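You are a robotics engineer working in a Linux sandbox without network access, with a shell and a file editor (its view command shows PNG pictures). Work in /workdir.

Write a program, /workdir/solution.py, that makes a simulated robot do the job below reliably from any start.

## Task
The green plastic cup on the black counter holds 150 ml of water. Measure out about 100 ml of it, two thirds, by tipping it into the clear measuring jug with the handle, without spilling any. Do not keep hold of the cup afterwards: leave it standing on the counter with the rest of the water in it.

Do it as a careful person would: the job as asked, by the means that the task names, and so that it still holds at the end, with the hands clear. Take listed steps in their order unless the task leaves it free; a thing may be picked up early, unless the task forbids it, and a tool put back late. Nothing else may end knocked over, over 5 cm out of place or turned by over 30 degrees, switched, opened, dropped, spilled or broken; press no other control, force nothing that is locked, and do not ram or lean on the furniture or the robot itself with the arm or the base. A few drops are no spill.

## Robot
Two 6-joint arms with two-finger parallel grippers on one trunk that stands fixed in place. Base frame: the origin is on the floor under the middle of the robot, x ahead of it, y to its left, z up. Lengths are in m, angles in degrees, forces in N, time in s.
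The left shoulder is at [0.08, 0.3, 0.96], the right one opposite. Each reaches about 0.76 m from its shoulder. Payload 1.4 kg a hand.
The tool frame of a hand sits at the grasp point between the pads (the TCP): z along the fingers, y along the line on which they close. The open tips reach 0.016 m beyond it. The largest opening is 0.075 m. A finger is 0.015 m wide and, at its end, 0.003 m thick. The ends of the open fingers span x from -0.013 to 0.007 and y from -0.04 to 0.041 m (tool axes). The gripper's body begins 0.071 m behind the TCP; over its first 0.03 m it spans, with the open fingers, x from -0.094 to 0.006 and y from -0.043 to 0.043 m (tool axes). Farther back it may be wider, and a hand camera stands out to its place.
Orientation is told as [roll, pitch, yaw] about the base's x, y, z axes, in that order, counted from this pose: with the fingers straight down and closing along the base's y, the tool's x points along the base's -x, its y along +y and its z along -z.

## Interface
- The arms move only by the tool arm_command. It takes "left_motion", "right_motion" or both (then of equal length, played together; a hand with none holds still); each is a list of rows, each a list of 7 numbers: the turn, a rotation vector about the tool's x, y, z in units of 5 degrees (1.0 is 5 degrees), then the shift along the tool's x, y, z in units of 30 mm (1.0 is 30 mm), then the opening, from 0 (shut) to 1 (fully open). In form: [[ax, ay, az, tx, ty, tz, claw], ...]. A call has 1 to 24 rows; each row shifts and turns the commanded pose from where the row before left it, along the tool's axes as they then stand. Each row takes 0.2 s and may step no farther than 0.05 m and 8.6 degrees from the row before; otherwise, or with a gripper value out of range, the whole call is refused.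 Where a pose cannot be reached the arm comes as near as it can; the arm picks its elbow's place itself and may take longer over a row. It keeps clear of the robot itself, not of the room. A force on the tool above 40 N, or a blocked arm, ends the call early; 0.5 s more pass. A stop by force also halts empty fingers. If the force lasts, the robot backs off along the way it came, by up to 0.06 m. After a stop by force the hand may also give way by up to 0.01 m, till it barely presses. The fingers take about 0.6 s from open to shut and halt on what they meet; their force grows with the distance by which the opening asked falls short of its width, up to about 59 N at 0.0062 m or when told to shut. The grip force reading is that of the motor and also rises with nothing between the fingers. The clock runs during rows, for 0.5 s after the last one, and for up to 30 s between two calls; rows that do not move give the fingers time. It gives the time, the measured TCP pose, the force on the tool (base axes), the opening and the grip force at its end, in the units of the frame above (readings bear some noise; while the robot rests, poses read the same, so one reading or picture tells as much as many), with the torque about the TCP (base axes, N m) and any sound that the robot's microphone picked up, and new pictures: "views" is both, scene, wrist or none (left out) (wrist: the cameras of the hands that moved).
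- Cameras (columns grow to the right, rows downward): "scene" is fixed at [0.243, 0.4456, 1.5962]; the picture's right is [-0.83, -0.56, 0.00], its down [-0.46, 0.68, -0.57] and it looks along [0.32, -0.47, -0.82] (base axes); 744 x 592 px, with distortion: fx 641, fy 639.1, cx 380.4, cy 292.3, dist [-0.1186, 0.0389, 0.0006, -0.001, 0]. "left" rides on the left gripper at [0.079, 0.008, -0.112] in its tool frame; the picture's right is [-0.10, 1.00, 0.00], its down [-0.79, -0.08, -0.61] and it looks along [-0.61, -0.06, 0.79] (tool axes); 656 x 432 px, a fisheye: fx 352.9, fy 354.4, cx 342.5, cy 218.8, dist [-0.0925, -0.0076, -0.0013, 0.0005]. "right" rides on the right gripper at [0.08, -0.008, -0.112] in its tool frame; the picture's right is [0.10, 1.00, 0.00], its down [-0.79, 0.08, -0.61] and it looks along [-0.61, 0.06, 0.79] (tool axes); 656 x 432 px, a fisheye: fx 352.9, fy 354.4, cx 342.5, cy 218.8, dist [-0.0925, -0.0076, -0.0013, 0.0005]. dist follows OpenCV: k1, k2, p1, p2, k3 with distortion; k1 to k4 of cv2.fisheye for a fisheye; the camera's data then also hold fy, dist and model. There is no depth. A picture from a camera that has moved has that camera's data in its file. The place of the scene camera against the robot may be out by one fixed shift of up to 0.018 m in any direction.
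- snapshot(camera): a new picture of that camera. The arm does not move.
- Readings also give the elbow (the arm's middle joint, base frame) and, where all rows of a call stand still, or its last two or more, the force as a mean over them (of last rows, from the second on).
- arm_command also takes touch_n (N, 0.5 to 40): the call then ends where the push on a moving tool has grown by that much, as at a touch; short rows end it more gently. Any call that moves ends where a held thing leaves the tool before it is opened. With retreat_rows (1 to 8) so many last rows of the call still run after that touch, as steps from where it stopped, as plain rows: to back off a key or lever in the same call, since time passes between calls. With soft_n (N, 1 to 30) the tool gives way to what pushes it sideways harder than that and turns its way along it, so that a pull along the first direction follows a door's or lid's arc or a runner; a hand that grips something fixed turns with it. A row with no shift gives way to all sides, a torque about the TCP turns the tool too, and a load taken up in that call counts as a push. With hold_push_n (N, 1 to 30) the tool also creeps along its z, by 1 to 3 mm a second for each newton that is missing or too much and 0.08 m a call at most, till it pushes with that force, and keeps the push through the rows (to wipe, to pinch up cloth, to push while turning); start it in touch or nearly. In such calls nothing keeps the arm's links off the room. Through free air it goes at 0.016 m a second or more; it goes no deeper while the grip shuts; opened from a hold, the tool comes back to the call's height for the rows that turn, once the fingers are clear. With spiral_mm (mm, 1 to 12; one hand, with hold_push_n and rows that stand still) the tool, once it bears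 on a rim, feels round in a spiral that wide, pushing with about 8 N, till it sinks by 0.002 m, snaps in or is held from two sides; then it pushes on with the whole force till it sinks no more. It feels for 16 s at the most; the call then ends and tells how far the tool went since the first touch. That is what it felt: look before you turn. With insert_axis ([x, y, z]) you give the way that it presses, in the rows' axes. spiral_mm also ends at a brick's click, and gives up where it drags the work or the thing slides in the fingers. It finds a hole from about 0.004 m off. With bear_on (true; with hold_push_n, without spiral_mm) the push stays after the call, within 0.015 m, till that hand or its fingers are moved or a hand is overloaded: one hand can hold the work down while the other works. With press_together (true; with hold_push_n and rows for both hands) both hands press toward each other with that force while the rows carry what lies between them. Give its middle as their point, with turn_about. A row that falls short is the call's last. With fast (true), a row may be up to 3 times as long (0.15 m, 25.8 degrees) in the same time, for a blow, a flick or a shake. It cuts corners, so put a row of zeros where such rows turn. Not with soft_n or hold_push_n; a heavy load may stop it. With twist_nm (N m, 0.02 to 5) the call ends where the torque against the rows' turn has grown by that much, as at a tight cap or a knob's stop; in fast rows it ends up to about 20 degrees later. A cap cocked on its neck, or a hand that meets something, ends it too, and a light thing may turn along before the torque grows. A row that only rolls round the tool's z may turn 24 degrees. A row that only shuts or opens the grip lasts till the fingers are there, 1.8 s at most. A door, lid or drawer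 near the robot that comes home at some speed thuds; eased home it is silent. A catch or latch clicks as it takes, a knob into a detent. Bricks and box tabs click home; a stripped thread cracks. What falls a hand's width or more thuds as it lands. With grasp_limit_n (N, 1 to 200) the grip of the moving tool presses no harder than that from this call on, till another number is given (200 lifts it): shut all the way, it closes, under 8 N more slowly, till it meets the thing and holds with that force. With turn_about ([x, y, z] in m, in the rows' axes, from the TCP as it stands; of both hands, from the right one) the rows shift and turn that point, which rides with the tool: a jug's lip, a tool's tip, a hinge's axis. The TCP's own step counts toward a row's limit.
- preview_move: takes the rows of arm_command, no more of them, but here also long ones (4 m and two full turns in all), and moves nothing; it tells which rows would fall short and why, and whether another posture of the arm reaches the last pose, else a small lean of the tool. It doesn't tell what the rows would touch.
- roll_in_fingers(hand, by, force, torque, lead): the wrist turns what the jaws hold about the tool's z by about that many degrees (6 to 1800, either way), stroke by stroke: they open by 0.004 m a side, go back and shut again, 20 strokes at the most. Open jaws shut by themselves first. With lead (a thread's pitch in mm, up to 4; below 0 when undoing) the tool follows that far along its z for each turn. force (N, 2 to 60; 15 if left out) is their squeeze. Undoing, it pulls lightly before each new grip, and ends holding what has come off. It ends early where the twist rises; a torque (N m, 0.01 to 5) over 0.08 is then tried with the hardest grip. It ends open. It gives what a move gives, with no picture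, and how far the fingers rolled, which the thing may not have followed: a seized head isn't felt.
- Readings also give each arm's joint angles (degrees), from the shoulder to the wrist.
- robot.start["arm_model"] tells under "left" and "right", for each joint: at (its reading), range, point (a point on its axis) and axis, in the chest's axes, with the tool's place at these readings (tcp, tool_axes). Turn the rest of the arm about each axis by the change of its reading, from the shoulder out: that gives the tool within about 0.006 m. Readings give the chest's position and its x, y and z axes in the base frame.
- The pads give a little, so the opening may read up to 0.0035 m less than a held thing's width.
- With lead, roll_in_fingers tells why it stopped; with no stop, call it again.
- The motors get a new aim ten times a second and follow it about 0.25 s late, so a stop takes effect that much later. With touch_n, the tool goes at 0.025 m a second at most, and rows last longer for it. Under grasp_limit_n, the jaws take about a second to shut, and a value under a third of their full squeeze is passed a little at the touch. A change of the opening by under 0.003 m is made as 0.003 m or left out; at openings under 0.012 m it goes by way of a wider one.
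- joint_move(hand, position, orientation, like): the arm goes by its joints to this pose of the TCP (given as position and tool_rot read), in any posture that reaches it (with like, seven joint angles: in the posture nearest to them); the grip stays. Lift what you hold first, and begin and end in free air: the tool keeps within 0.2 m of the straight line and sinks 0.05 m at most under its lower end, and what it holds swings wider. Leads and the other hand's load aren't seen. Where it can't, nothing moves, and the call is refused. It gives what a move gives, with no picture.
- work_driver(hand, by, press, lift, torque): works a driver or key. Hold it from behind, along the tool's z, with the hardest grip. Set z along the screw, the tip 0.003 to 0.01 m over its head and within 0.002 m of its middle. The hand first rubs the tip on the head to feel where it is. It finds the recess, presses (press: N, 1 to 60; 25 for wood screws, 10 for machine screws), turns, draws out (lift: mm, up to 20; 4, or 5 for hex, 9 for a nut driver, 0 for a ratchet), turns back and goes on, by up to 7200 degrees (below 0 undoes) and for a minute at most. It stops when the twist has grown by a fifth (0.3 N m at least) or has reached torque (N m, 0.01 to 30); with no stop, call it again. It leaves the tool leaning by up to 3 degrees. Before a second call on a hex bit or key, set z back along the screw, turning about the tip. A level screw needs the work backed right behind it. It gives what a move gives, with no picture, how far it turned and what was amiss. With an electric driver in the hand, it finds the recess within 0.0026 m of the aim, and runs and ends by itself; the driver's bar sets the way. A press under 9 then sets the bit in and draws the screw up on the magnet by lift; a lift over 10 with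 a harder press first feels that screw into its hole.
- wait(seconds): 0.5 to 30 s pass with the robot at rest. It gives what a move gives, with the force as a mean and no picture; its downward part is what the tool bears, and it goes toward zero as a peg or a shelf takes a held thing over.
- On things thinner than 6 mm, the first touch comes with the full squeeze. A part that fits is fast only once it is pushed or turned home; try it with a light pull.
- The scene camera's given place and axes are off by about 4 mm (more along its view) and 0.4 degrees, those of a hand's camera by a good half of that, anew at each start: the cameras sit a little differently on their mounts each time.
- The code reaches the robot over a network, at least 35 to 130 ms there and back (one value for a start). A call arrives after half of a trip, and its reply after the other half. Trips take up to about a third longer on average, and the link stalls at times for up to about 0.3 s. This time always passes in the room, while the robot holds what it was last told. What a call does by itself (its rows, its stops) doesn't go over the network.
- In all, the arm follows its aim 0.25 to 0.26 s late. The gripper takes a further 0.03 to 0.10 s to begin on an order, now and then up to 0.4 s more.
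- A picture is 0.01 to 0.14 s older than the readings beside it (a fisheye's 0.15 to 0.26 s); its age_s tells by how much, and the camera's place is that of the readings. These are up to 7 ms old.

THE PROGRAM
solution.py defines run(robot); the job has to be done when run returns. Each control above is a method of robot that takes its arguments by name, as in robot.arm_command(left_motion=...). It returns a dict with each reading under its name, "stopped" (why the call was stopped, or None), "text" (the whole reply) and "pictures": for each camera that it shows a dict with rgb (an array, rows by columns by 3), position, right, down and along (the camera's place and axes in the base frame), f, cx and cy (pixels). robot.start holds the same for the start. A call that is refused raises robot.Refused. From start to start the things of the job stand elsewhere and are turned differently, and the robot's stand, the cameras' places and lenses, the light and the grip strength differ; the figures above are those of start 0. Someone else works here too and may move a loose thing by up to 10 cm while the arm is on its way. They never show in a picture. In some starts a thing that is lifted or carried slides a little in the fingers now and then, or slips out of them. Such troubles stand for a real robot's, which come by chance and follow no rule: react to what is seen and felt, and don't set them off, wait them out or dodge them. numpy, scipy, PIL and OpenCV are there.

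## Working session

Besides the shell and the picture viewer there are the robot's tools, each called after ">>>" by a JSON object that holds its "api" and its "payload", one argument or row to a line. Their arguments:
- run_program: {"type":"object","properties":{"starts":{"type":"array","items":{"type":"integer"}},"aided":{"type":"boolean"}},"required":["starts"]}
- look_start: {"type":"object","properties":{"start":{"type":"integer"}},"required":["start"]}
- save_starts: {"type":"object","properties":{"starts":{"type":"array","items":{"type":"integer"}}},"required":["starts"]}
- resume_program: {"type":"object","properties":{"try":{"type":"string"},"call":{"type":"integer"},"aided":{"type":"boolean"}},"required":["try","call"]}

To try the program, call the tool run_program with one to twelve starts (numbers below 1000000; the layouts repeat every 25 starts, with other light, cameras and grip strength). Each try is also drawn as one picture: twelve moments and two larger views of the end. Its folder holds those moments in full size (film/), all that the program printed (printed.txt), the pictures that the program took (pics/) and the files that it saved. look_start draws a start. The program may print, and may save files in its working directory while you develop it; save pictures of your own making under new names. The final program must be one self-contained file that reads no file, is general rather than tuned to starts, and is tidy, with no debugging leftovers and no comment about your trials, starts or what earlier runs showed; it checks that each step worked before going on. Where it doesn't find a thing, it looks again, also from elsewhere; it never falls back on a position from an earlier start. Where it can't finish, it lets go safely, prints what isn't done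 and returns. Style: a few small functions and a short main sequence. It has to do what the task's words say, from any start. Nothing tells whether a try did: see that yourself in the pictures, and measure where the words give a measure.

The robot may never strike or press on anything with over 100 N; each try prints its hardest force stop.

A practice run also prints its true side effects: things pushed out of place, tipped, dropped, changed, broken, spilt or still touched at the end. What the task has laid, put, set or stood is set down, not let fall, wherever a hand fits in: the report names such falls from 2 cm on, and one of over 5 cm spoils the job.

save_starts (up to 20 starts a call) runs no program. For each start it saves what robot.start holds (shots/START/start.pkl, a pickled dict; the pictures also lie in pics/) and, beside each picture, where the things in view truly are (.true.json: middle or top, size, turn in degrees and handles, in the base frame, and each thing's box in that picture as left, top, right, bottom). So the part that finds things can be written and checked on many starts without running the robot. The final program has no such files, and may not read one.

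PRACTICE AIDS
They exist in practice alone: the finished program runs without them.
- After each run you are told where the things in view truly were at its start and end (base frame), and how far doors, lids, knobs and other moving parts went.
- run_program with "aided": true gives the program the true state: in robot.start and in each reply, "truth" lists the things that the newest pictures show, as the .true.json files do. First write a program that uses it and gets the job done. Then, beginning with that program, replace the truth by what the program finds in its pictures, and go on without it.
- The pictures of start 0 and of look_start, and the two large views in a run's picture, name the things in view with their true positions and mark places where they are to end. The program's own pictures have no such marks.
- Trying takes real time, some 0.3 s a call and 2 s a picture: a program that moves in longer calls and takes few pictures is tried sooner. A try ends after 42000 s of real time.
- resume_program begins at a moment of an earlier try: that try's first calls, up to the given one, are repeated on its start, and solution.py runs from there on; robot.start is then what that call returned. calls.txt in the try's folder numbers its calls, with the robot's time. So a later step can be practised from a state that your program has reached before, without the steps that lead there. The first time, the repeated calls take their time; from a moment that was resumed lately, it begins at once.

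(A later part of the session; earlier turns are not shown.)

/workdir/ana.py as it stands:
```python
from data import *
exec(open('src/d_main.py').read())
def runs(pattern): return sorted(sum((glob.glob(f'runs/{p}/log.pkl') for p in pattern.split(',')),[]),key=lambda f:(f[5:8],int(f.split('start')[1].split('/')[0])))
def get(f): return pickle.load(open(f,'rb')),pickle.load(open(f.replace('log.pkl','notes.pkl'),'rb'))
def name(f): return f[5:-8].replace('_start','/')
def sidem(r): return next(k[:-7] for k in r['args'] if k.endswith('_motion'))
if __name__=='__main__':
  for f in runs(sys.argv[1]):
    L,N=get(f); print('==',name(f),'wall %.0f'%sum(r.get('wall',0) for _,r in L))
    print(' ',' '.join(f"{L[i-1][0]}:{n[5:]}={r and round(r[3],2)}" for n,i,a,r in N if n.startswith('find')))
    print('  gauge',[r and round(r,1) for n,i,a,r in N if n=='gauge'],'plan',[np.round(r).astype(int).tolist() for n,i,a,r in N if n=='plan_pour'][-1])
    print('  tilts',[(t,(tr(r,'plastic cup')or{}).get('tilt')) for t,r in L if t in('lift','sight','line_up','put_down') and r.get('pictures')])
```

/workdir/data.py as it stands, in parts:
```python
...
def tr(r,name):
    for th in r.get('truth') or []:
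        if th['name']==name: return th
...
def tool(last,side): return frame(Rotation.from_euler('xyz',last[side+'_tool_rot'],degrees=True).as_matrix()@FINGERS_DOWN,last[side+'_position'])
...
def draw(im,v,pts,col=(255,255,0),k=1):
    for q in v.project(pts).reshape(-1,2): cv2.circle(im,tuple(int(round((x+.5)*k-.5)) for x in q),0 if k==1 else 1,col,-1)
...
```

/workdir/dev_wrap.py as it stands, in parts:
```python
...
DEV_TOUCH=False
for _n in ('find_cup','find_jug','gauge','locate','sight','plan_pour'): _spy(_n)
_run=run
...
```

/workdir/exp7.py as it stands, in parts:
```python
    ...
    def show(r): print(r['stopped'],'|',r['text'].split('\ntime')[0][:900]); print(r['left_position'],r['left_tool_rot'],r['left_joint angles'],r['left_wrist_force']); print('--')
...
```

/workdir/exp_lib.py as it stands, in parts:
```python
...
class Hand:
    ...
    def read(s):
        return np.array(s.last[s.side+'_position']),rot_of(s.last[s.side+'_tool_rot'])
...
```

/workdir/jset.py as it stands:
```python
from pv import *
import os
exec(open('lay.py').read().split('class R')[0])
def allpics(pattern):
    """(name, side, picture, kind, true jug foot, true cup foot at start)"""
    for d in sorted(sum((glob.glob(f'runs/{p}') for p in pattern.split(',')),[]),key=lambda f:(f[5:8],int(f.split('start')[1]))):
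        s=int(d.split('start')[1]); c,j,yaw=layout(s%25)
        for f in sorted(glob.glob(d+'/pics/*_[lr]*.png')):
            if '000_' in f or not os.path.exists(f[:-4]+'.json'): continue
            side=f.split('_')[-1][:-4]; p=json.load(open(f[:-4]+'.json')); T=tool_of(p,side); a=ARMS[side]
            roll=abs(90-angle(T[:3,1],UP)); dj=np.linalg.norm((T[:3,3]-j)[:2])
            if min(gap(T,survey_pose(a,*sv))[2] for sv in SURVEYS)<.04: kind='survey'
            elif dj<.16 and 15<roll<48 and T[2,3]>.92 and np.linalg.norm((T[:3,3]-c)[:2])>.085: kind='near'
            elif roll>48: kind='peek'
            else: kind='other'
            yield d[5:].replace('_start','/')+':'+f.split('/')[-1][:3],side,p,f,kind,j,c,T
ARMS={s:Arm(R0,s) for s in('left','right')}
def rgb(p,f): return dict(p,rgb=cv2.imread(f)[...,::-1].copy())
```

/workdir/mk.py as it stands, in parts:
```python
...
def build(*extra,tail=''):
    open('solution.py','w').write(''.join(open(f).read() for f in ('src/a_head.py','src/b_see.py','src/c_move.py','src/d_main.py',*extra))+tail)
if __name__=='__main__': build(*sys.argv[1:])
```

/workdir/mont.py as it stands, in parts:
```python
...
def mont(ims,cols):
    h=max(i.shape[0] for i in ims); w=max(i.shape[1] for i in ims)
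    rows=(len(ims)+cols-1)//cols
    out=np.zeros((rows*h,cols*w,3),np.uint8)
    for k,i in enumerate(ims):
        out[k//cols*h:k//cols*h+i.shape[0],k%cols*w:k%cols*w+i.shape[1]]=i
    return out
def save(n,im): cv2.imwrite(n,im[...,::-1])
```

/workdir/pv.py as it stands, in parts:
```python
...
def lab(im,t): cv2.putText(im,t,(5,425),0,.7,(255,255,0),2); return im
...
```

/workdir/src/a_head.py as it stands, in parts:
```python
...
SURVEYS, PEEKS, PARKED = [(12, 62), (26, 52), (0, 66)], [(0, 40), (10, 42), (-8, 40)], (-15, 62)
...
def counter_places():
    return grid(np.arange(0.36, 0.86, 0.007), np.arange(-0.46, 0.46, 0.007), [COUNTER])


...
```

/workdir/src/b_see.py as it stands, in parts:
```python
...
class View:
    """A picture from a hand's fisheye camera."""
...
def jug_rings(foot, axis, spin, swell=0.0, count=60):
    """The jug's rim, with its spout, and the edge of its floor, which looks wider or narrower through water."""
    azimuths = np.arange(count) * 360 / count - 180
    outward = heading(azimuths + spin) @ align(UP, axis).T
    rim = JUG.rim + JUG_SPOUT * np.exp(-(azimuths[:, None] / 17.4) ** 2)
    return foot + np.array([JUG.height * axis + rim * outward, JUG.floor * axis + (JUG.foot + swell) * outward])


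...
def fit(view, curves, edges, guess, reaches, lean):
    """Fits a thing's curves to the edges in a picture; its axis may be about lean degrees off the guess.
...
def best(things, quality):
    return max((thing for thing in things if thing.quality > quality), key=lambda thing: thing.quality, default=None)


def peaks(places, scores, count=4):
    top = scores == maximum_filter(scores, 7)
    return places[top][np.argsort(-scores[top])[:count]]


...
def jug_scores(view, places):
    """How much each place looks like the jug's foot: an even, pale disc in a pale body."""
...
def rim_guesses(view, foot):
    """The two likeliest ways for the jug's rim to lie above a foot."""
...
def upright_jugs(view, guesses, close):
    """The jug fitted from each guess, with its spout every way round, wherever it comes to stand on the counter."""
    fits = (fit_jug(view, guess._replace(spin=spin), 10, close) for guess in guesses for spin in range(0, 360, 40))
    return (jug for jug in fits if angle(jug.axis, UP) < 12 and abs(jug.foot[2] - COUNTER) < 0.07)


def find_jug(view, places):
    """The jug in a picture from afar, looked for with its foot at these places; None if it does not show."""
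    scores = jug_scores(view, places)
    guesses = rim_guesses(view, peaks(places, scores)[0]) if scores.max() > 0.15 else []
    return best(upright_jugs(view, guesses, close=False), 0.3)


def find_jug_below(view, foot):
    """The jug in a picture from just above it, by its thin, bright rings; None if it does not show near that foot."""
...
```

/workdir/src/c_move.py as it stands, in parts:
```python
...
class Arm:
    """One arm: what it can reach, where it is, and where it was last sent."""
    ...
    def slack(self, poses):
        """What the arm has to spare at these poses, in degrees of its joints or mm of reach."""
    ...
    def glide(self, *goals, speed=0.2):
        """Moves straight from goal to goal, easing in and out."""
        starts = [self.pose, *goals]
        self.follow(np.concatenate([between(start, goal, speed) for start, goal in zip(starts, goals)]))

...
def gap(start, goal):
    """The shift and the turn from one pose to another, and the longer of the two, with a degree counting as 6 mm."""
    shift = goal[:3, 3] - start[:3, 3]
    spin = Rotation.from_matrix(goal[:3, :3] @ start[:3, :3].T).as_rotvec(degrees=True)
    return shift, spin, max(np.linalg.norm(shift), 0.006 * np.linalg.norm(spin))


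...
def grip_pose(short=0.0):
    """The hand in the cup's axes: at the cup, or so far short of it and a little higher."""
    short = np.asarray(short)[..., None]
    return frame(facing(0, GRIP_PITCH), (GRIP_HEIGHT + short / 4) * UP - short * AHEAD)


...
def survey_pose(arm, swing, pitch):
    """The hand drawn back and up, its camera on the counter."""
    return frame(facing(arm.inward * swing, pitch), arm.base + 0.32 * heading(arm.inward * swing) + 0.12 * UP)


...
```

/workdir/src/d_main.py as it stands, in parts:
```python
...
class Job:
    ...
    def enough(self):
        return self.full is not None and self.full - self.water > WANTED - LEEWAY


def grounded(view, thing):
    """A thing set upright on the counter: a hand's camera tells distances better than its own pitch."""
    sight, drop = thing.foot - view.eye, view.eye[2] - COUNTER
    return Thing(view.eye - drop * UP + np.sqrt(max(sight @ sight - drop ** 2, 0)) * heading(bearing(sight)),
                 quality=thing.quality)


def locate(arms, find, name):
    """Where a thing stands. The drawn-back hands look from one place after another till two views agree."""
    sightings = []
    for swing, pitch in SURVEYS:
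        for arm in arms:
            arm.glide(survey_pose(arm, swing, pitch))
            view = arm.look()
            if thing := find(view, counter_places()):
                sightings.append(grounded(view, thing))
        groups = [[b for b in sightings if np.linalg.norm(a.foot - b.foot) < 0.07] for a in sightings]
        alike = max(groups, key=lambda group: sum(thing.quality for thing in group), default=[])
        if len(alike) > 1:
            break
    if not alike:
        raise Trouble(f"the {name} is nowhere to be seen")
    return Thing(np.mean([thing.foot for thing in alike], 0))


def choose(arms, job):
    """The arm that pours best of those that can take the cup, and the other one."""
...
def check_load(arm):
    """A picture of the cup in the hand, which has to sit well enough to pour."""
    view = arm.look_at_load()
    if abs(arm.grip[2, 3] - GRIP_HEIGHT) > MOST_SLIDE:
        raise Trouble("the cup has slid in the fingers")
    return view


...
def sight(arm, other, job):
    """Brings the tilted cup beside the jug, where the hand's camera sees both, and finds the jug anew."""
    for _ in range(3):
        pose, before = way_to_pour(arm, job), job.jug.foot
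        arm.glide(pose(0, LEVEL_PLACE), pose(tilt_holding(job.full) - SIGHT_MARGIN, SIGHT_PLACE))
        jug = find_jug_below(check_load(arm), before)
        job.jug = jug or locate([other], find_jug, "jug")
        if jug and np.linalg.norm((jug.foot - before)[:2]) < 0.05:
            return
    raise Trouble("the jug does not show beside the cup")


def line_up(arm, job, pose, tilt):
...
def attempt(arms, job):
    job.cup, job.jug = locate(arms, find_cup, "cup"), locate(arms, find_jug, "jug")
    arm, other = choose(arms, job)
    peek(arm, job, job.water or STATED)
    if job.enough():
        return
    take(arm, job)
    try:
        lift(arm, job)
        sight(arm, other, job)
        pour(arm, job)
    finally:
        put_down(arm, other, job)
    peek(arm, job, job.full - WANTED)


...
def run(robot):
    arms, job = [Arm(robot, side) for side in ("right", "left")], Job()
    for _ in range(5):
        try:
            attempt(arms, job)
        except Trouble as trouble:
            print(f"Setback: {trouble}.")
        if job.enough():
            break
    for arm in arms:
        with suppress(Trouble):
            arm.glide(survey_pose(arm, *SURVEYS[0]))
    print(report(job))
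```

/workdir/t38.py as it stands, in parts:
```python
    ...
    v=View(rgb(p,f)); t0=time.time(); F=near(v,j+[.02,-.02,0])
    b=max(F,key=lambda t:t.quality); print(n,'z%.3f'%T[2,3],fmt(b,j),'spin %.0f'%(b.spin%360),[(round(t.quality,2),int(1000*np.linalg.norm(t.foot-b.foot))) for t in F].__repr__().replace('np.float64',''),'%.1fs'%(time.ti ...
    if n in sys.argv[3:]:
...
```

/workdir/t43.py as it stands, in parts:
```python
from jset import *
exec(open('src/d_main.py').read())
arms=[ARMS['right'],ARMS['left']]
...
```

```bash
cd /workdir && cat > ed.py <<'E'
def sub(f,*pairs):
    s=open(f).read()
    for a,b in pairs:
        assert s.count(a)==1,(f,a,s.count(a))
        s=s.replace(a,b)
    open(f,'w').write(s)
E
python - <<'E'
from ed import sub
sub('src/d_main.py',
('''def locate(arms, find, name):''','''def park(arm):
    with suppress(Trouble):
        arm.glide(survey_pose(arm, *PARKED))


def locate(arms, find, name):'''),
('''        jug = find_jug_below(check_load(arm), before)
        job.jug = jug or locate([other], find_jug, "jug")
        if jug and np.linalg.norm((jug.foot - before)[:2]) < 0.05:
            return
''','''        jug = find_jug_below(check_load(arm), before)
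        job.jug = jug or locate([other], find_jug, "jug")
        if not jug:
            park(other)
        elif np.linalg.norm((jug.foot - before)[:2]) < 0.05:
            return
'''),
('''    arm, other = choose(arms, job)
''','''    arm, other = choose(arms, job)
    park(other)
'''),
('''    for _ in range(5):
        try:
            attempt(arms, job)
        except Trouble as trouble:
            print(f"Setback: {trouble}.")
        if job.enough():
            break
    for arm in arms:
        with suppress(Trouble):
            arm.glide(survey_pose(arm, *SURVEYS[0]))
''','''    for _ in range(7):
        try:
            attempt(arms, job)
        except Trouble as trouble:
            print(f"Setback: {trouble}.")
        for arm in arms:
            park(arm)
        if job.enough():
            break
'''))
sub('dev_wrap.py',("('find_cup','find_jug','gauge'","('find_cup','find_jug','find_jug_below','gauge'"))
E
cat > t44.py <<'E'
from jset import *
exec(open('src/d_main.py').read())
import time
seen=set(); poured={}; prev=None; E=[]
for n,s,p,f,k,j,c,T in allpics(sys.argv[1]):
    run=n.split(':')[0]
    if k=='near':
        poured[run]=True; v=View(rgb(p,f)); t0=time.time()
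        a=ARMS[s]; usual=T@np.linalg.inv(grip_pose())
        jug=find_jug_below(v,j+[.02,-.02,0]); print(n,'near z%.3f'%T[2,3],fmt(jug,j),'%.1fs'%(time.time()-t0),flush=True)
    if k!='survey': continue
    sv=int(np.argmin([gap(T,survey_pose(ARMS[s],*x))[2] for x in SURVEYS])); key=(run,s,sv,poured.get(run,False))
    if key in seen: continue
    seen.add(key); v=View(rgb(p,f)); t0=time.time(); jug=find_jug(v,counter_places()); e=jug and np.linalg.norm(grounded(v,jug).foot-j); E.append(e or np.nan)
    if not jug or e>.03: print(n,'far',s,sv,key[3],jug and round(jug.quality,2),e,'%.1fs'%(time.time()-t0),flush=True)
E=np.array(E); print(len(E),np.isnan(E).sum(),np.nanpercentile(E,[50,90,100]))
E
python t44.py '012_start101,012_start11*' > o1.txt & python t44.py '012_start12*,011*' > o2.txt; wait; cat o1.txt o2.txt
```

```text
012/101:071 near z1.012 [ 10 -15   8] [-1.   1.9] q0.85 2.7s
012/101:074 near z0.980 none 2.5s
012/110:029 near z1.042 [ 8 -2  1] [-1.2 -0.1] q0.84 2.5s
012/110:038 near z1.042 [ 9 -3  0] [-1.3 -0.1] q0.85 2.2s
012/110:047 near z1.043 [ 8 -3  0] [-1.1  0.1] q0.89 2.3s
012/110:093 near z1.013 [6 0 3] [-0.6 -0.7] q0.87 2.7s
012/110:096 near z0.970 [ 4 -1  4] [-0.4 -0.3] q0.70 2.3s
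012/113:029 near z1.022 [ 11 -10  11] [-1.9  1.6] q0.85 2.5s
012/113:032 near z0.971 [ 8 -9 11] [-1.9  1.7] q0.61 2.2s
012/113:034 near z0.966 [ 7 -9  9] [-1.7  2.1] q0.58 2.2s
012/114:029 near z1.038 [  5 -18  -3] [-0.4  3.4] q0.88 2.2s
012/114:038 near z1.034 [  7 -17  -3] [-0.7  3.4] q0.79 2.3s
012/114:047 near z1.032 [  7 -17  -3] [-0.6  3.5] q0.82 2.5s
012/114:097 near z1.024 [  2 -15   1] [0.6 2.9] q0.78 2.4s
012/114:099 near z0.959 none 2.6s
012/116:029 near z1.016 [ 9 -1  6] [-2.1 -0.9] q0.90 2.5s
012/116:032 near z0.977 [ 6 -3  6] [-1.4 -0.4] q0.68 2.3s
012/117:029 near z1.022 [ -1 -11   1] [0.8 0.7] q0.82 2.8s
012/117:032 near z0.965 [-2 -9  2] [0.4 0.9] q0.66 2.8s
012/118:032 near z0.974 none 2.1s
012/119:030 near z1.040 [-6 -2 -3] [0.6 0.9] q0.64 2.4s
012/119:039 near z1.018 [-7  1 -2] [ 1.3 -0.1] q0.83 2.3s
012/119:042 near z0.984 [-7  1 -2] [1.7 0.3] q0.71 2.2s
26 0 [0.01084863 0.02287419 0.02525239]
011/1:074 near z1.017 [ 14 -15  11] [-1.6  1.8] q0.82 2.7s
011/1:077 near z0.979 none 2.6s
011/4:035 near z1.018 [3 9 8] [-0.1 -1.6] q0.89 2.3s
011/4:038 near z0.969 none 2.6s
011/6:029 near z1.024 [11 -1  7] [-2.6  1.2] q0.82 2.4s
011/6:032 near z0.970 none 2.7s
011/6:090 near z1.026 [15  5  5] [-3.3  0.3] q0.75 2.2s
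011/6:093 near z0.966 none 2.3s
011/7:030 near z1.015 [6 5 6] [-0.6 -0.6] q0.82 2.6s
011/7:033 near z0.971 none 2.3s
011/9:030 near z1.019 [-3 13 -4] [ 0.8 -2.8] q0.82 2.5s
011/9:033 near z0.967 [-4 13 -4] [ 1.3 -3.1] q0.65 2.4s
011/9:088 near z1.014 [-2 10 -7] [ 0.7 -2.2] q0.75 2.3s
011/9:091 near z0.966 [-3 10 -4] [ 0.8 -2.4] q0.53 2.5s
011/18:004 far left 0 False 0.38 0.049905473048022696 2.0s
011/18:032 near z0.970 none 2.7s
011/18:034 near z0.982 [ 7 14 16] [-2.3 -3.5] q0.59 2.9s
011/24:029 near z1.026 [ 5 22 14] [-0.8 -3.5] q0.82 2.4s
011/24:032 near z0.993 [-2 21 11] [-0.4 -4.1] q0.67 2.2s
011/34:030 near z1.017 [-2 12 -8] [ 1.3 -3. ] q0.81 2.3s
011/34:033 near z0.969 [-1 11 -7] [ 1.5 -3.2] q0.68 2.4s
012/120:031 near z1.009 [ 6 -7 15] [-2.   1.4] q0.84 2.4s
012/120:034 near z0.985 none 2.1s
012/121:002 far right 0 False None None 1.8s
012/121:013 far right 1 False 0.46 0.052929324351701244 1.7s
012/121:080 near z1.029 [  8 -10  13] [-1.7  1.9] q0.78 2.0s
012/121:083 near z0.970 [  5 -10  10] [-1.6  2.4] q0.64 2.2s
012/121:110 far right 0 True None None 0.2s
012/121:119 far right 1 True 0.56 0.03305854327284609 1.7s
012/121:139 near z1.023 [  9 -14  10] [-2.   2.7] q0.69 2.1s
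012/121:146 far right 2 True 0.65 0.04579917311220606 1.6s
012/121:149 near z0.989 [  8 -12  11] [-2.1  2.7] q0.57 2.3s
012/121:159 near z1.007 [  8 -11  12] [-2.3  2.7] q0.65 2.1s
012/121:210 near z1.024 [ 15 -15   8] [-2.8  2.9] q0.68 2.3s
012/121:219 near z1.000 [  8 -12  11] [-2.1  2.7] q0.61 2.1s
012/121:228 near z1.015 [  9 -11  12] [-2.   2.4] q0.65 2.2s
012/121:278 near z1.026 [ 10 -12  11] [-2.1  2.7] q0.65 2.2s
012/121:287 near z1.005 [  9 -11  11] [-2.2  2.4] q0.62 2.0s
012/121:296 near z1.005 [  9 -11  11] [-2.1  2.3] q0.64 1.9s
012/122:002 far right 0 False None None 1.6s
012/122:013 far right 1 False None None 0.2s
012/122:016 far left 1 False None None 0.2s
012/122:035 near z1.020 [9 6 3] [-0.1 -1.2] q0.82 1.9s
012/122:038 near z0.976 [7 3 4] [-0.6 -0.9] q0.72 2.1s
012/123:029 near z1.043 [-1 12 -2] [ 0.6 -2.8] q0.68 2.2s
012/123:032 near z0.981 [-2 11  2] [ 0.7 -3.4] q0.68 2.0s
41 5 [0.01447426 0.02938461 0.05292932]
```

```bash
cd /workdir && cat > t45.py <<'E'
from jset import *
exec(open('src/d_main.py').read())
ims=[]
for n,s,p,f,k,j,c,T in allpics('012_start122,012_start121'):
    if k!='survey' or (n[4:7]=='121' and n[-3:] not in('002','004','110','112')): continue
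    v=View(rgb(p,f)); pl=counter_places(); sc=jug_scores(v,pl); pk=peaks(pl,sc); ss=peaks(sc,sc); jug=find_jug(v,pl)
    print(n,s,ss.round(2),(np.linalg.norm((pk-j)[:,:2],axis=1)*100).round(),fmt(jug,j))
    im=gam(rgb(p,f)); 
    if jug: draw(im,v,jug_rings(*jug[:3]))
    if n[-3:] not in('006','008'): ims.append(lab(im,n))
save('v/a.png',mont(ims,3))
E
python t45.py
```

```text
012/121:002 right [0.21 0.11 0.1  0.06] [ 6. 19.  8. 59.] none
012/121:004 left [0.28 0.12 0.04 0.04] [ 5. 10. 29. 35.] [15 -9 17] [-2.3  2.8] q0.67
012/121:110 right [0.11 0.08 0.07 0.03] [33. 38. 36. 33.] none
012/121:112 left [0.26 0.06 0.06 0.05] [ 4. 13. 10. 29.] [15 -5 16] [-1.1  1.9] q0.63
012/122:002 right [0.17 0.15 0.08 0.02] [ 5.  7. 32. 53.] none
012/122:004 left [0.2  0.13 0.06 0.04] [ 3. 56. 14. 38.] [12 15  3] [-1.1 -1.2] q0.71
012/122:007 right [ 0.18  0.04  0.02 -0.01] [ 5. 32. 53. 33.] [-69 -37  29] [1.1 5.2] q0.34
012/122:010 left [0.22 0.12 0.08 0.05] [ 3. 57. 40. 14.] [12 16  3] [-1.3 -1.2] q0.74
012/122:013 right [0.12 0.11 0.03 0.02] [ 7.  4. 64. 34.] none
012/122:016 left [0.14 0.13 0.1  0.07] [ 7.  3.  8. 22.] none
```

View /workdir/v/a.png

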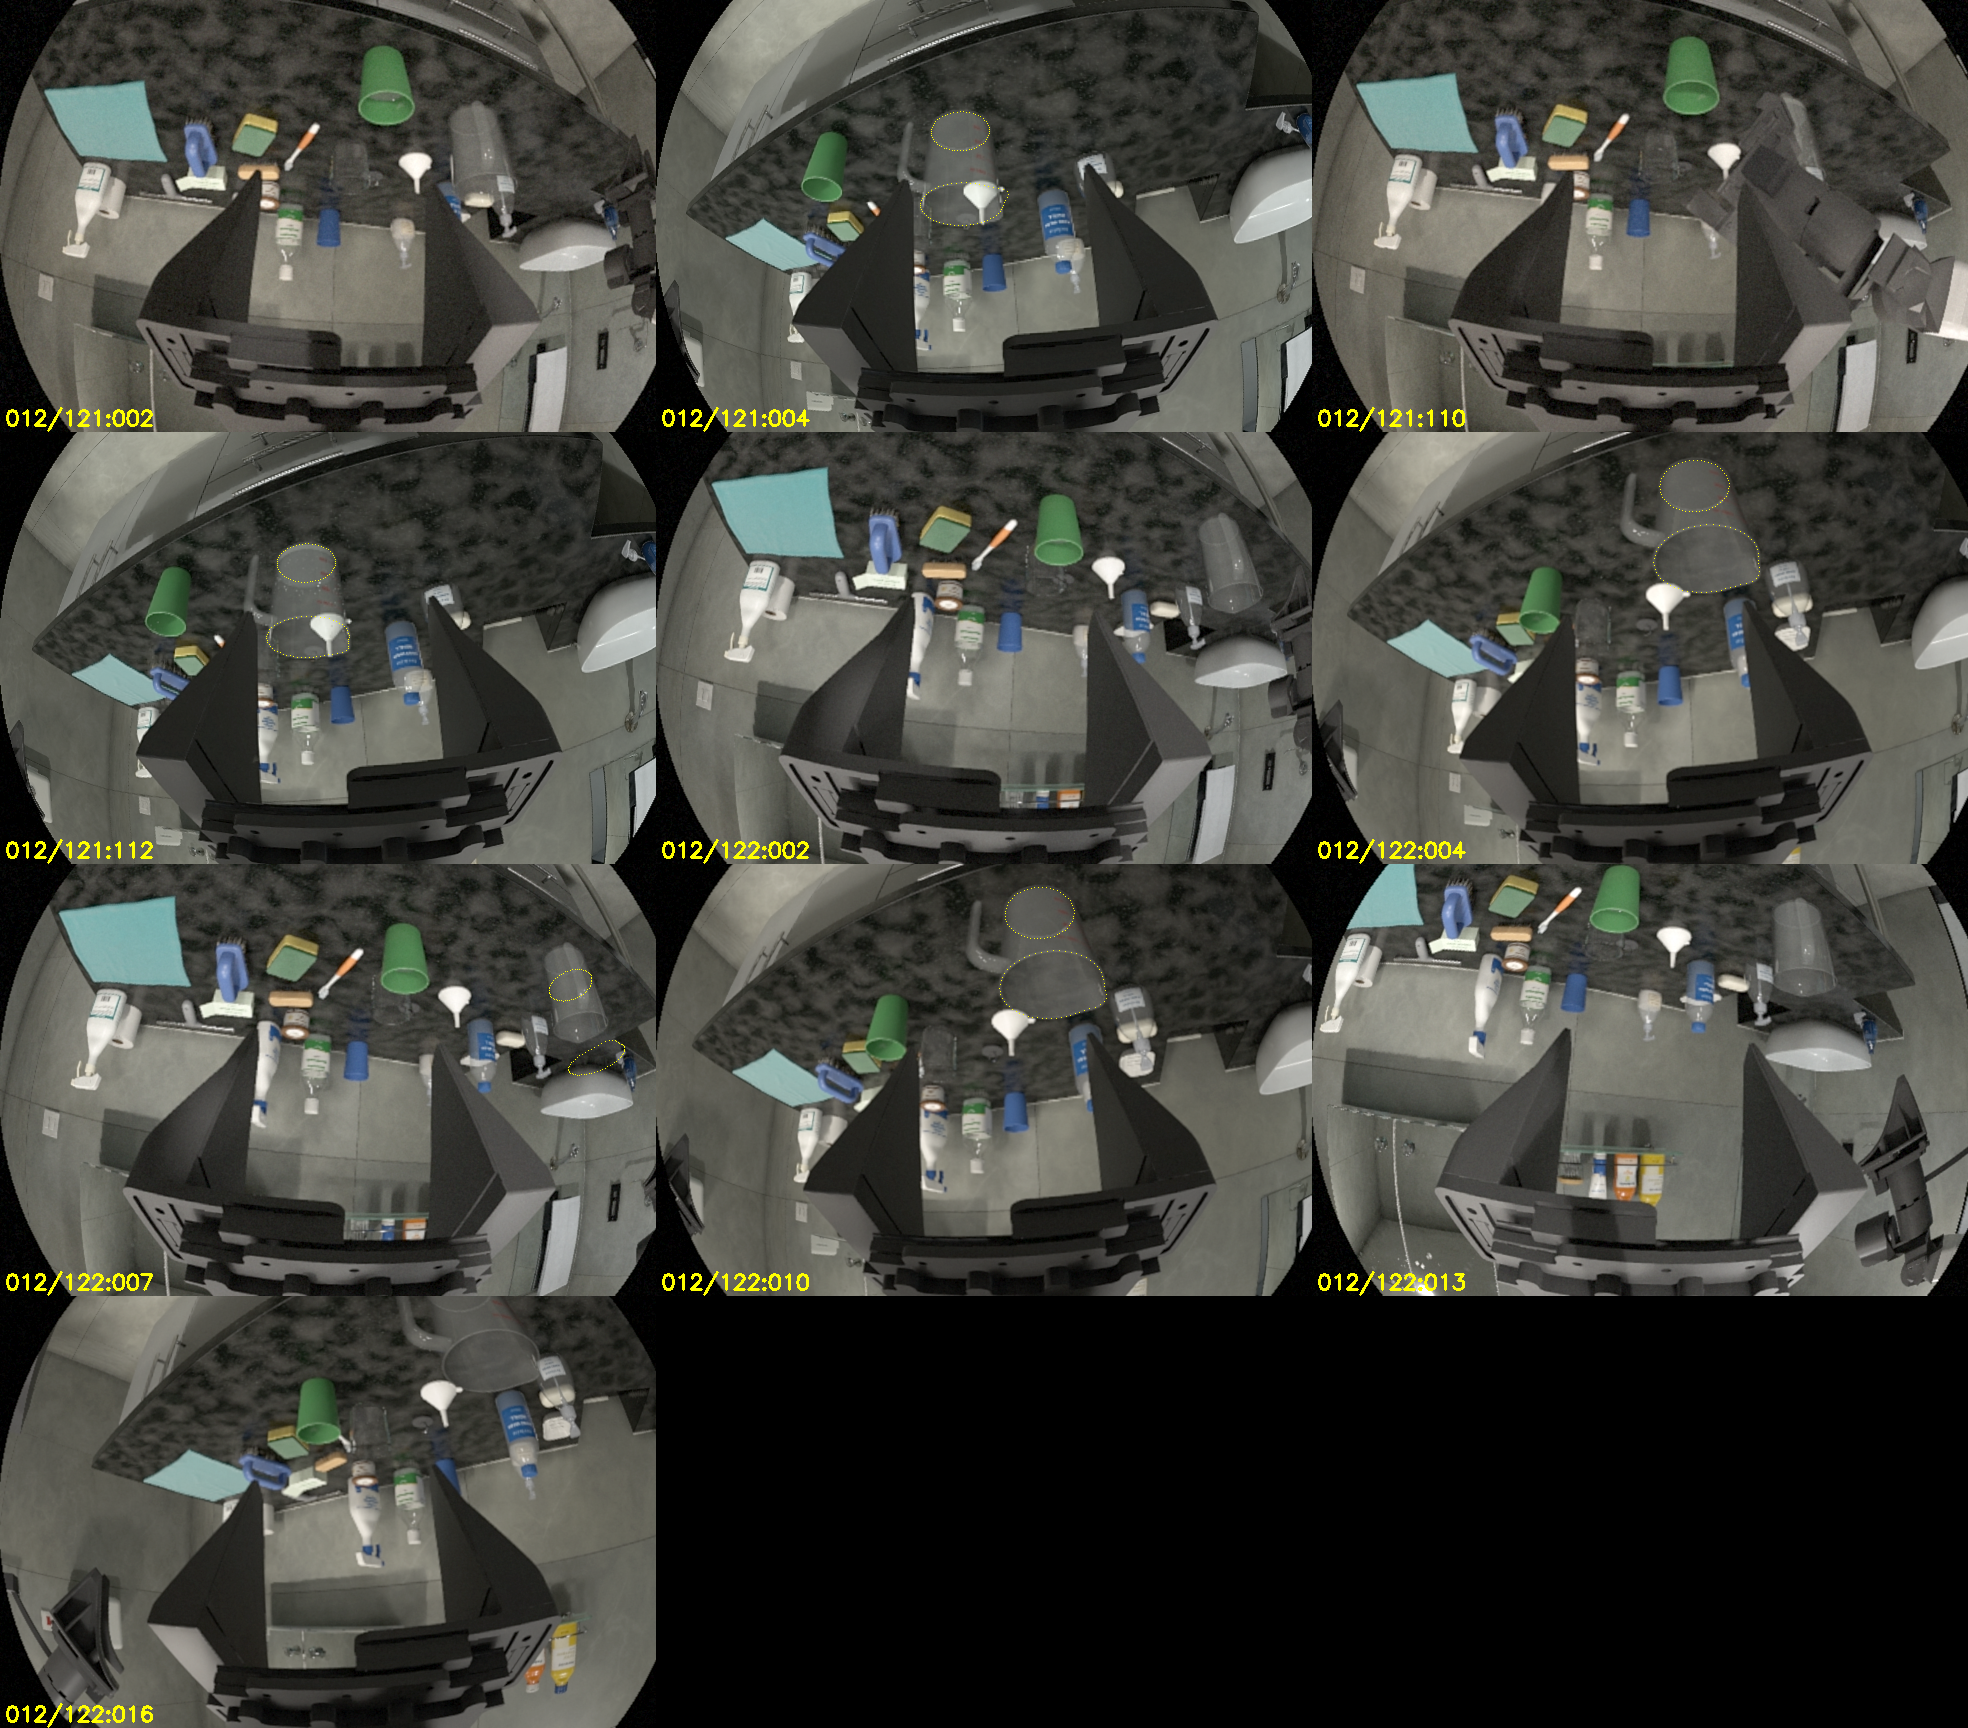

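```bash
cd /workdir && python - <<'E'
from ed import sub
sub('src/b_see.py',
('''    """The jug in a picture from afar, looked for with its foot at these places; None if it does not show."""
    scores = jug_scores(view, places)
    guesses = rim_guesses(view, peaks(places, scores)[0]) if scores.max() > 0.15 else []
    return best(upright_jugs(view, guesses, close=False), 0.3)
''','''    """The jug in a picture from afar, looked for with its foot at these places; None if it does not show.
    The fainter its foot, the better it has to fit."""
    scores = jug_scores(view, places)
    guesses = rim_guesses(view, peaks(places, scores)[0])
    return best(upright_jugs(view, guesses, close=False), max(0.45, 0.85 - 2 * scores.max()))
'''))
E
python t45.py; python mk.py dev_wrap.py; python -c "import solution"
```

```text
012/121:002 right [0.21 0.11 0.1  0.06] [ 6. 19.  8. 59.] none
012/121:004 left [0.28 0.12 0.04 0.04] [ 5. 10. 29. 35.] [15 -9 17] [-2.3  2.8] q0.67
012/121:110 right [0.11 0.08 0.07 0.03] [33. 38. 36. 33.] none
012/121:112 left [0.26 0.06 0.06 0.05] [ 4. 13. 10. 29.] [15 -5 16] [-1.1  1.9] q0.63
012/122:002 right [0.17 0.15 0.08 0.02] [ 5.  7. 32. 53.] none
012/122:004 left [0.2  0.13 0.06 0.04] [ 3. 56. 14. 38.] [12 15  3] [-1.1 -1.2] q0.71
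012/122:007 right [ 0.18  0.04  0.02 -0.01] [ 5. 32. 53. 33.] none
012/122:010 left [0.22 0.12 0.08 0.05] [ 3. 57. 40. 14.] [12 16  3] [-1.3 -1.2] q0.74
012/122:013 right [0.12 0.11 0.03 0.02] [ 7.  4. 64. 34.] none
012/122:016 left [0.14 0.13 0.1  0.07] [ 7.  3.  8. 22.] none
```

>>> {"api": "run_program", "payload": {
  "starts": [116,121,110,114,122,119],
  "aided": true
}}

```text
start 116: the program ran to its end; ended at 80 s after 44 calls; force stops 0; side effects: none; picture: runs/014_start116/film.png
truly, at the start (base frame, m): plastic cup middle [0.548, -0.197, 0.794], turned -77.0 degrees; measuring jug middle [0.488, 0.148, 0.816], turned 3.0 degrees; spare pump head middle [0.722, 0.399, 0.895], slid to -0.0 (shut 0.0, open 0.011); spare pump middle [0.73, 0.4, 0.813], turned -82.0 degrees; clear spare bottle middle [0.73, 0.4, 0.805], turned -82.0 degrees; sponge middle [0.73, -0.19, 0.76]; scrubbing brush middle [0.777, -0.3, 0.786], turned 5.0 degrees; funnel middle [0.75, 0.17, 0.783], turned 70.0 degrees; toothbrush middle [0.77, -0.09, 0.752], turned -10.0 degrees; blue refill cap middle [0.84, 0.3, 0.91], turned -98.0 degrees; soap refill bottle middle [0.84, 0.3, 0.83], turned -98.0 degrees
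truly, at the end (base frame, m): plastic cup middle [0.545, -0.199, 0.794], turned -71.0 degrees; measuring jug middle [0.488, 0.148, 0.816], turned 3.0 degrees; spare pump head middle [0.722, 0.399, 0.895], slid to -0.0 (shut 0.0, open 0.011); spare pump middle [0.73, 0.4, 0.813], turned -82.0 degrees
truly, parts that move: spare pump head slides from 0 (shut) to 11 (open) mm: -0 at the start, -0 to -0 on the way, -0 at the end; left cleaning cupboard door turns from 0 (shut) to 108 (open) degrees: 0 at the start, 0 to 0 on the way, 0 at the end
Done: the cup held 151 ml and was last seen standing with 52 ml.

start 121: the program ran to its end; ended at 162 s after 94 calls; force stops 0; side effects: none; picture: runs/014_start121/film.png
truly, at the start (base frame, m): plastic cup middle [0.58, -0.117, 0.794], turned 150.0 degrees; measuring jug middle [0.649, 0.091, 0.816], turned -147.0 degrees; spare pump head middle [0.822, 0.299, 0.895], slid to -0.0 (shut 0.0, open 0.011); spare pump middle [0.83, 0.3, 0.813], turned -82.0 degrees; clear spare bottle middle [0.83, 0.3, 0.805], turned -82.0 degrees
truly, at the end (base frame, m): plastic cup middle [0.59, -0.125, 0.794], turned 140.0 degrees; measuring jug middle [0.649, 0.091, 0.816], turned -147.0 degrees
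truly, parts that move: spare pump head slides from 0 (shut) to 11 (open) mm: -0 at the start, -0 to -0 on the way, -0 at the end; top vanity unit drawer slides from 0 (shut) to 415 (open) mm: 0 at the start, 0 to 0 on the way, 0 at the end; second vanity unit drawer slides from 0 (shut) to 415 (open) mm: 0 at the start, 0 to 0 on the way, 0 at the end; left cleaning cupboard door turns from 0 (shut) to 108 (open) degrees: 0 at the start, 0 to 0 on the way, 0 at the end
Setback: the jug is no longer under the cup.
Done: the cup held 151 ml and was last seen standing with 50 ml.

start 110: the program ran to its end; ended at 138 s after 81 calls; force stops 0; side effects: none; picture: runs/014_start110/film.png
truly, at the start (base frame, m): plastic cup middle [0.513, -0.142, 0.794], turned 174.0 degrees; measuring jug middle [0.539, 0.16, 0.816], turned 8.0 degrees; spare pump head middle [0.772, 0.299, 0.895], slid to -0.0 (shut 0.0, open 0.011); spare pump middle [0.78, 0.3, 0.813], turned -82.0 degrees; clear spare bottle middle [0.78, 0.3, 0.805], turned -82.0 degrees; sponge middle [0.78, -0.29, 0.76]; top vanity unit drawer middle [0.708, 0.115, 0.632], slid to 0.0 (shut 0.0, open 0.415); toothbrush middle [0.82, -0.19, 0.752], turned -10.0 degrees
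truly, at the end (base frame, m): plastic cup middle [0.519, -0.147, 0.794], turned 167.0 degrees; measuring jug middle [0.539, 0.16, 0.816], turned 8.0 degrees
truly, parts that move: spare pump head slides from 0 (shut) to 11 (open) mm: -0 at the start, -0 to -0 on the way, -0 at the end; top vanity unit drawer slides from 0 (shut) to 415 (open) mm: 0 at the start, 0 to 0 on the way, 0 at the end; second vanity unit drawer slides from 0 (shut) to 415 (open) mm: 0 at the start, 0 to 0 on the way, 0 at the end; left cleaning cupboard door turns from 0 (shut) to 108 (open) degrees: 0 at the start, 0 to 0 on the way, 0 at the end
Setback: the cup has slid in the fingers.
Done: the cup held 151 ml and was last seen standing with 52 ml.

start 114: the program ran to its end; ended at 133 s after 80 calls; force stops 0; side effects: none; picture: runs/014_start114/film.png
truly, at the start (base frame, m): plastic cup middle [0.505, -0.175, 0.794], turned -163.0 degrees; measuring jug middle [0.613, 0.175, 0.816], turned 80.0 degrees; spare pump head middle [0.772, 0.299, 0.895], slid to -0.0 (shut 0.0, open 0.011); spare pump middle [0.78, 0.3, 0.813], turned -82.0 degrees; clear spare bottle middle [0.78, 0.3, 0.805], turned -82.0 degrees; sponge middle [0.78, -0.29, 0.76]; top vanity unit drawer middle [0.708, 0.115, 0.632], slid to 0.0 (shut 0.0, open 0.415); toothbrush middle [0.82, -0.19, 0.752], turned -10.0 degrees; scrubbing brush middle [0.827, -0.4, 0.786], turned 5.0 degrees
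truly, at the end (base frame, m): plastic cup middle [0.517, -0.182, 0.794], turned -152.0 degrees; measuring jug middle [0.613, 0.175, 0.816], turned 80.0 degrees; spare pump head middle [0.772, 0.299, 0.895], slid to -0.0 (shut 0.0, open 0.011)
truly, parts that move: spare pump head slides from 0 (shut) to 11 (open) mm: -0 at the start, -0 to -0 on the way, -0 at the end; top vanity unit drawer slides from 0 (shut) to 415 (open) mm: 0 at the start, 0 to 0 on the way, 0 at the end; left cleaning cupboard door turns from 0 (shut) to 108 (open) degrees: 0 at the start, 0 to 0 on the way, 0 at the end; second vanity unit drawer slides from 0 (shut) to 415 (open) mm: 0 at the start, 0 to 0 on the way, 0 at the end
Setback: the cup has slid in the fingers.
Done: the cup held 152 ml and was last seen standing with 49 ml.

start 122: the program ran to its end; ended at 295 s after 188 calls; force stops 0; side effects: beaker tipped; spilled 100 ml or g; spilled 48 ml, which were soaked up; spilled 100 ml, and the words allow no drop; something was spilt; picture: runs/014_start122/film.png
truly, at the start (base frame, m): plastic cup middle [0.66, -0.071, 0.794], turned 40.0 degrees; measuring jug middle [0.544, 0.225, 0.816], turned -133.0 degrees; spare pump head middle [0.772, 0.349, 0.895], slid to -0.0 (shut 0.0, open 0.011); spare pump middle [0.78, 0.35, 0.813], turned -82.0 degrees; clear spare bottle middle [0.78, 0.35, 0.805], turned -82.0 degrees; sponge middle [0.78, -0.24, 0.76]; top vanity unit drawer middle [0.708, 0.165, 0.632], slid to 0.0 (shut 0.0, open 0.415); scrubbing brush middle [0.827, -0.35, 0.786], turned 5.0 degrees
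truly, at the end (base frame, m): plastic cup middle [0.597, -0.017, 0.777], turned 42.0 degrees; measuring jug middle [0.544, 0.225, 0.816], turned -133.0 degrees; spare pump head middle [0.772, 0.349, 0.895], slid to -0.0 (shut 0.0, open 0.011)
truly, parts that move: spare pump head slides from 0 (shut) to 11 (open) mm: -0 at the start, -0 to -0 on the way, -0 at the end; top vanity unit drawer slides from 0 (shut) to 415 (open) mm: 0 at the start, 0 to 0 on the way, 0 at the end; second vanity unit drawer slides from 0 (shut) to 415 (open) mm: 0 at the start, 0 to 0 on the way, 0 at the end
While putting the cup down: the left arm did not finish its move (it fell short).
While putting the cup down: the left arm did not finish its move (it fell short).
While putting the cup down: the left arm did not finish its move (it fell short).
Setback: the left arm did not finish its move (it fell short).
Setback: the water in the cup does not show.
Setback: the water in the cup does not show.
Setback: the water in the cup does not show.
Setback: the water in the cup does not show.
Setback: neither arm can get at the cup.
Setback: the water in the cup does not show.
Not done as asked: the cup held 151 ml and was last seen standing with 151 ml.

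start 119: the program ran to its end; ended at 83 s after 44 calls; force stops 0; side effects: none; picture: runs/014_start119/film.png
truly, at the start (base frame, m): plastic cup middle [0.559, -0.142, 0.794], turned 137.0 degrees; measuring jug middle [0.521, 0.204, 0.816], turned -30.0 degrees; spare pump head middle [0.722, 0.399, 0.895], slid to -0.0 (shut 0.0, open 0.011); spare pump middle [0.73, 0.4, 0.813], turned -82.0 degrees; clear spare bottle middle [0.73, 0.4, 0.805], turned -82.0 degrees; sponge middle [0.73, -0.19, 0.76]; scrubbing brush middle [0.777, -0.3, 0.786], turned 5.0 degrees; funnel middle [0.75, 0.17, 0.783], turned 70.0 degrees; toothbrush middle [0.77, -0.09, 0.752], turned -10.0 degrees; blue refill cap middle [0.84, 0.3, 0.91], turned -98.0 degrees; soap refill bottle middle [0.84, 0.3, 0.83], turned -98.0 degrees
truly, at the end (base frame, m): plastic cup middle [0.562, -0.142, 0.794], turned 139.0 degrees; measuring jug middle [0.521, 0.204, 0.816], turned -30.0 degrees; spare pump head middle [0.722, 0.399, 0.895], slid to -0.0 (shut 0.0, open 0.011); spare pump middle [0.73, 0.4, 0.813], turned -82.0 degrees
truly, parts that move: spare pump head slides from 0 (shut) to 11 (open) mm: -0 at the start, -0 to -0 on the way, -0 at the end; left cleaning cupboard door turns from 0 (shut) to 108 (open) degrees: 0 at the start, 0 to 0 on the way, 0 at the end
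Done: the cup held 151 ml and was last seen standing with 51 ml.
```

```bash
cd /workdir && cat > t46.py <<'E'
from ana import *
L,N=get(f'runs/{sys.argv[1]}/log.pkl'); a,b=int(sys.argv[2]),int(sys.argv[3]); arms={s:Arm(type('R',(),dict(start=L[0][1])),s) for s in('left','right')}
for i,(t,r) in list(enumerate(L))[a:b]:
    if t=='start': continue
    if any(k.endswith('_motion') for k in r['args']):
        s=sidem(r); T=tool(r,s); sh=[l for l in r['text'].split('\n') if 'out of reach' in l]
        print(i,t,s[0],len(r['args'][s+'_motion']),np.round(r[s+'_position'],3),r[s+'_tool_rot'],'w%.1f'%(1000*r[s+'_width']),'J',np.round(r[s+'_joint angles']).astype(int),'slack %.0f'%arms[s].slack(T[None])[0],r['stopped'] or '',*[x[:330] for x in sh])
    else:
        c=tr(r,'plastic cup'); print(i,t,'snap',c and (np.round(c['centre'],3),c.get('tilt')),[(n,x if not isinstance(x,tuple) else (np.round(x[0],3),np.round(np.degrees(x[1][:2]),1),round(x[3],2))) for n,k,_,x in N if k==i+1 and n!='plan_pour' and n!='sight'])
E
python t46.py 014_start122 8 45 | sed 's/np.float64//g; s/array//g'
```

```text
8 locate snap (([ 0.66 , -0.071,  0.794]), 0) [('find_jug', (([0.565, 0.251, 0.748]), ([-1.3, -1.1]), (0.71)))]
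9 locate r 5 [ 0.347 -0.161  1.083] [-0.1, -38.2, 26.6] w75.0 J [ 26 -12   0  97  57  90  -1] slack 23 
10 locate snap (([ 0.66 , -0.071,  0.794]), 0) [('find_jug', None)]
11 locate l 5 [0.349 0.161 1.083] [0.1, -37.9, -25.9] w75.0 J [ 26 -11   0  96  57  90   0] slack 23 
12 locate snap (([ 0.66 , -0.071,  0.794]), 0) [('find_jug', (([0.564, 0.246, 0.748]), ([-1.3, -0.3]), (0.7))), ('locate', (([0.559, 0.248, 0.744]), ([0., 0.]), 0))]
13 run r 9 [ 0.371 -0.382  1.078] [0.0, -28.3, -15.4] w75.0 J [-15  -2   0  86  68  90   1] slack 12 
14 peek l 17 [ 0.633 -0.036  0.967] [51.2, -0.1, -119.9] w75.0 J [ 35  52   0  53  24  94 -87] slack 23 
15 peek snap (([ 0.66 , -0.071,  0.794]), 0) [('find_cup', (([ 0.663, -0.077,  0.751]), ([-1.2,  0.9]), (0.9))), ('gauge', (150.7622678895668))]
16 take l 23 [ 0.56  -0.003  0.825] [1.4, -60.3, -32.9] w75.0 J [ 31  45   0 100 -25  90  -1] slack 55 
17 take snap (([ 0.66 , -0.071,  0.794]), 0) [('find_cup', (([ 0.668, -0.075,  0.752]), ([-0.6,  1.1]), (0.77)))]
18 take l 6 [ 0.614 -0.04   0.811] [-1.0, -61.0, -30.6] w75.0 J [ 31  59   0  76 -16  90   0] slack 64 
19 take snap (([ 0.66 , -0.071,  0.794]), 0) [('find_cup', (([ 0.665, -0.08 ,  0.753]), ([-0.7,  1.5]), (0.8)))]
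20 take l 4 [ 0.638 -0.062  0.809] [-2.7, -61.3, -28.8] w75.0 J [32 66  0 61 -9 90  2] slack 44 
21 take snap (([ 0.66 , -0.071,  0.794]), 0) [('find_cup', (([ 0.662, -0.081,  0.753]), ([0.1, 1. ]), (0.75)))]
22 take l 4 [ 0.66  -0.079  0.803] [-2.4, -60.7, -29.2] w75.0 J [32 77  0 41  1 90  2] slack 14 
23 take l 4 [ 0.66  -0.081  0.804] [-2.5, -60.5, -29.2] w68.3 J [32 77  0 40  2 90  2] slack 13 
24 lift l 11 [ 0.603 -0.044  0.956] [-1.5, -56.2, -29.8] w70.0 J [32 48  0 58 18 91  2] slack 39 
25 lift snap (([ 0.613, -0.041,  0.925]), 9) [('find_cup', (([ 0.623, -0.054,  0.886]), ([-9.1,  6. ]), (0.66)))]
26 lift l 4 [ 0.602 -0.044  1.001] [-1.2, -50.9, -30.3] w70.0 J [32 61  0 19 49 90  1] slack 0  left hand out of reach, approached as far as the arm can: row 3 (row 3: the arm is stretched; short by 0.016 m and 3.0 degrees)
27 put_down l 3 [ 0.601 -0.044  1.002] [-1.2, -50.8, -30.3] w70.0 J [32 61  0 19 49 90  1] slack 0  left hand out of reach, approached as far as the arm can: row 1 (row 1: the arm is stretched; short by 0.003 m and 1.0 degrees)
28 put_down l 3 [ 0.601 -0.044  1.002] [-1.2, -50.8, -30.3] w70.0 J [32 61  0 19 49 90  1] slack 0  left hand out of reach, approached as far as the arm can: row 1 (row 1: the arm is stretched; short by 0.004 m and 1.0 degrees)
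29 put_down l 3 [ 0.599 -0.043  0.988] [-1.1, -49.2, -30.4] w70.0 J [32 61  0 22 48 90  1] slack 1  left hand out of reach, approached as far as the arm can: row 1 (row 1: the arm is stretched; short by 0.004 m and 1.0 degrees)
30 let_go l 4 [ 0.603 -0.046  1.006] [-1.4, -52.0, -30.2] w75.0 J [32 61  0 19 48 90  1] slack 1 
31 let_go l 16 [0.492 0.026 1.185] [-1.5, -53.9, -30.1] w75.0 J [32 36  0 18 71 90  1] slack 0  left hand out of reach, approached as far as the arm can: row 14 (row 14: the arm can't take that pose from this posture; short by 0.019 m and 0.0 degrees)
32 run r 3 [ 0.369 -0.383  1.08 ] [0.2, -28.0, -15.2] w75.0 J [-15  -2   0  85  69  90   0] slack 11 
33 run l 12 [0.372 0.383 1.08 ] [0.4, -27.5, 14.7] w75.0 J [-15  -1   0  84  69  90   0] slack 11 
34 locate r 7 [ 0.37  -0.234  1.08 ] [0.1, -27.7, 12.4] w75.0 J [12 -2  0 85 69 90  0] slack 11 
35 locate snap (([ 0.597, -0.017,  0.777]), 85) [('find_cup', None)]
36 locate l 7 [0.367 0.234 1.079] [0.2, -27.6, -12.0] w75.0 J [12 -3  0 86 69 90  0] slack 11 
37 locate snap (([ 0.597, -0.017,  0.777]), 85) [('find_cup', (([ 0.627, -0.   ,  0.713]), ([  0. , -10.3]), (0.51)))]
38 locate r 5 [ 0.348 -0.16   1.081] [-0.2, -37.9, 26.0] w75.0 J [ 26 -11   0  97  56  90   0] slack 23 
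39 locate snap (([ 0.597, -0.017,  0.777]), 85) [('find_cup', (([ 1.041, -0.15 ,  0.607]), ([0.3, 9.5]), (0.44)))]
40 locate l 5 [0.352 0.158 1.079] [-0.1, -37.8, -25.8] w75.0 J [ 26 -10   0  97  56  90   0] slack 24 
41 locate snap (([ 0.597, -0.017,  0.777]), 85) [('find_cup', None)]
42 locate r 7 [ 0.377 -0.3    1.08 ] [0.1, -24.4, -0.5] w75.0 J [ 0  1  0 82 74 90  0] slack 7 
43 locate snap (([ 0.597, -0.017,  0.777]), 85) [('find_cup', (([ 1.036, -0.101,  0.612]), ([ 0.4, -7.3]), (0.46)))]
44 locate l 7 [0.378 0.299 1.082] [-0.2, -24.6, -0.6] w75.0 J [ 0  1  0 81 74 90  0] slack 6 
```

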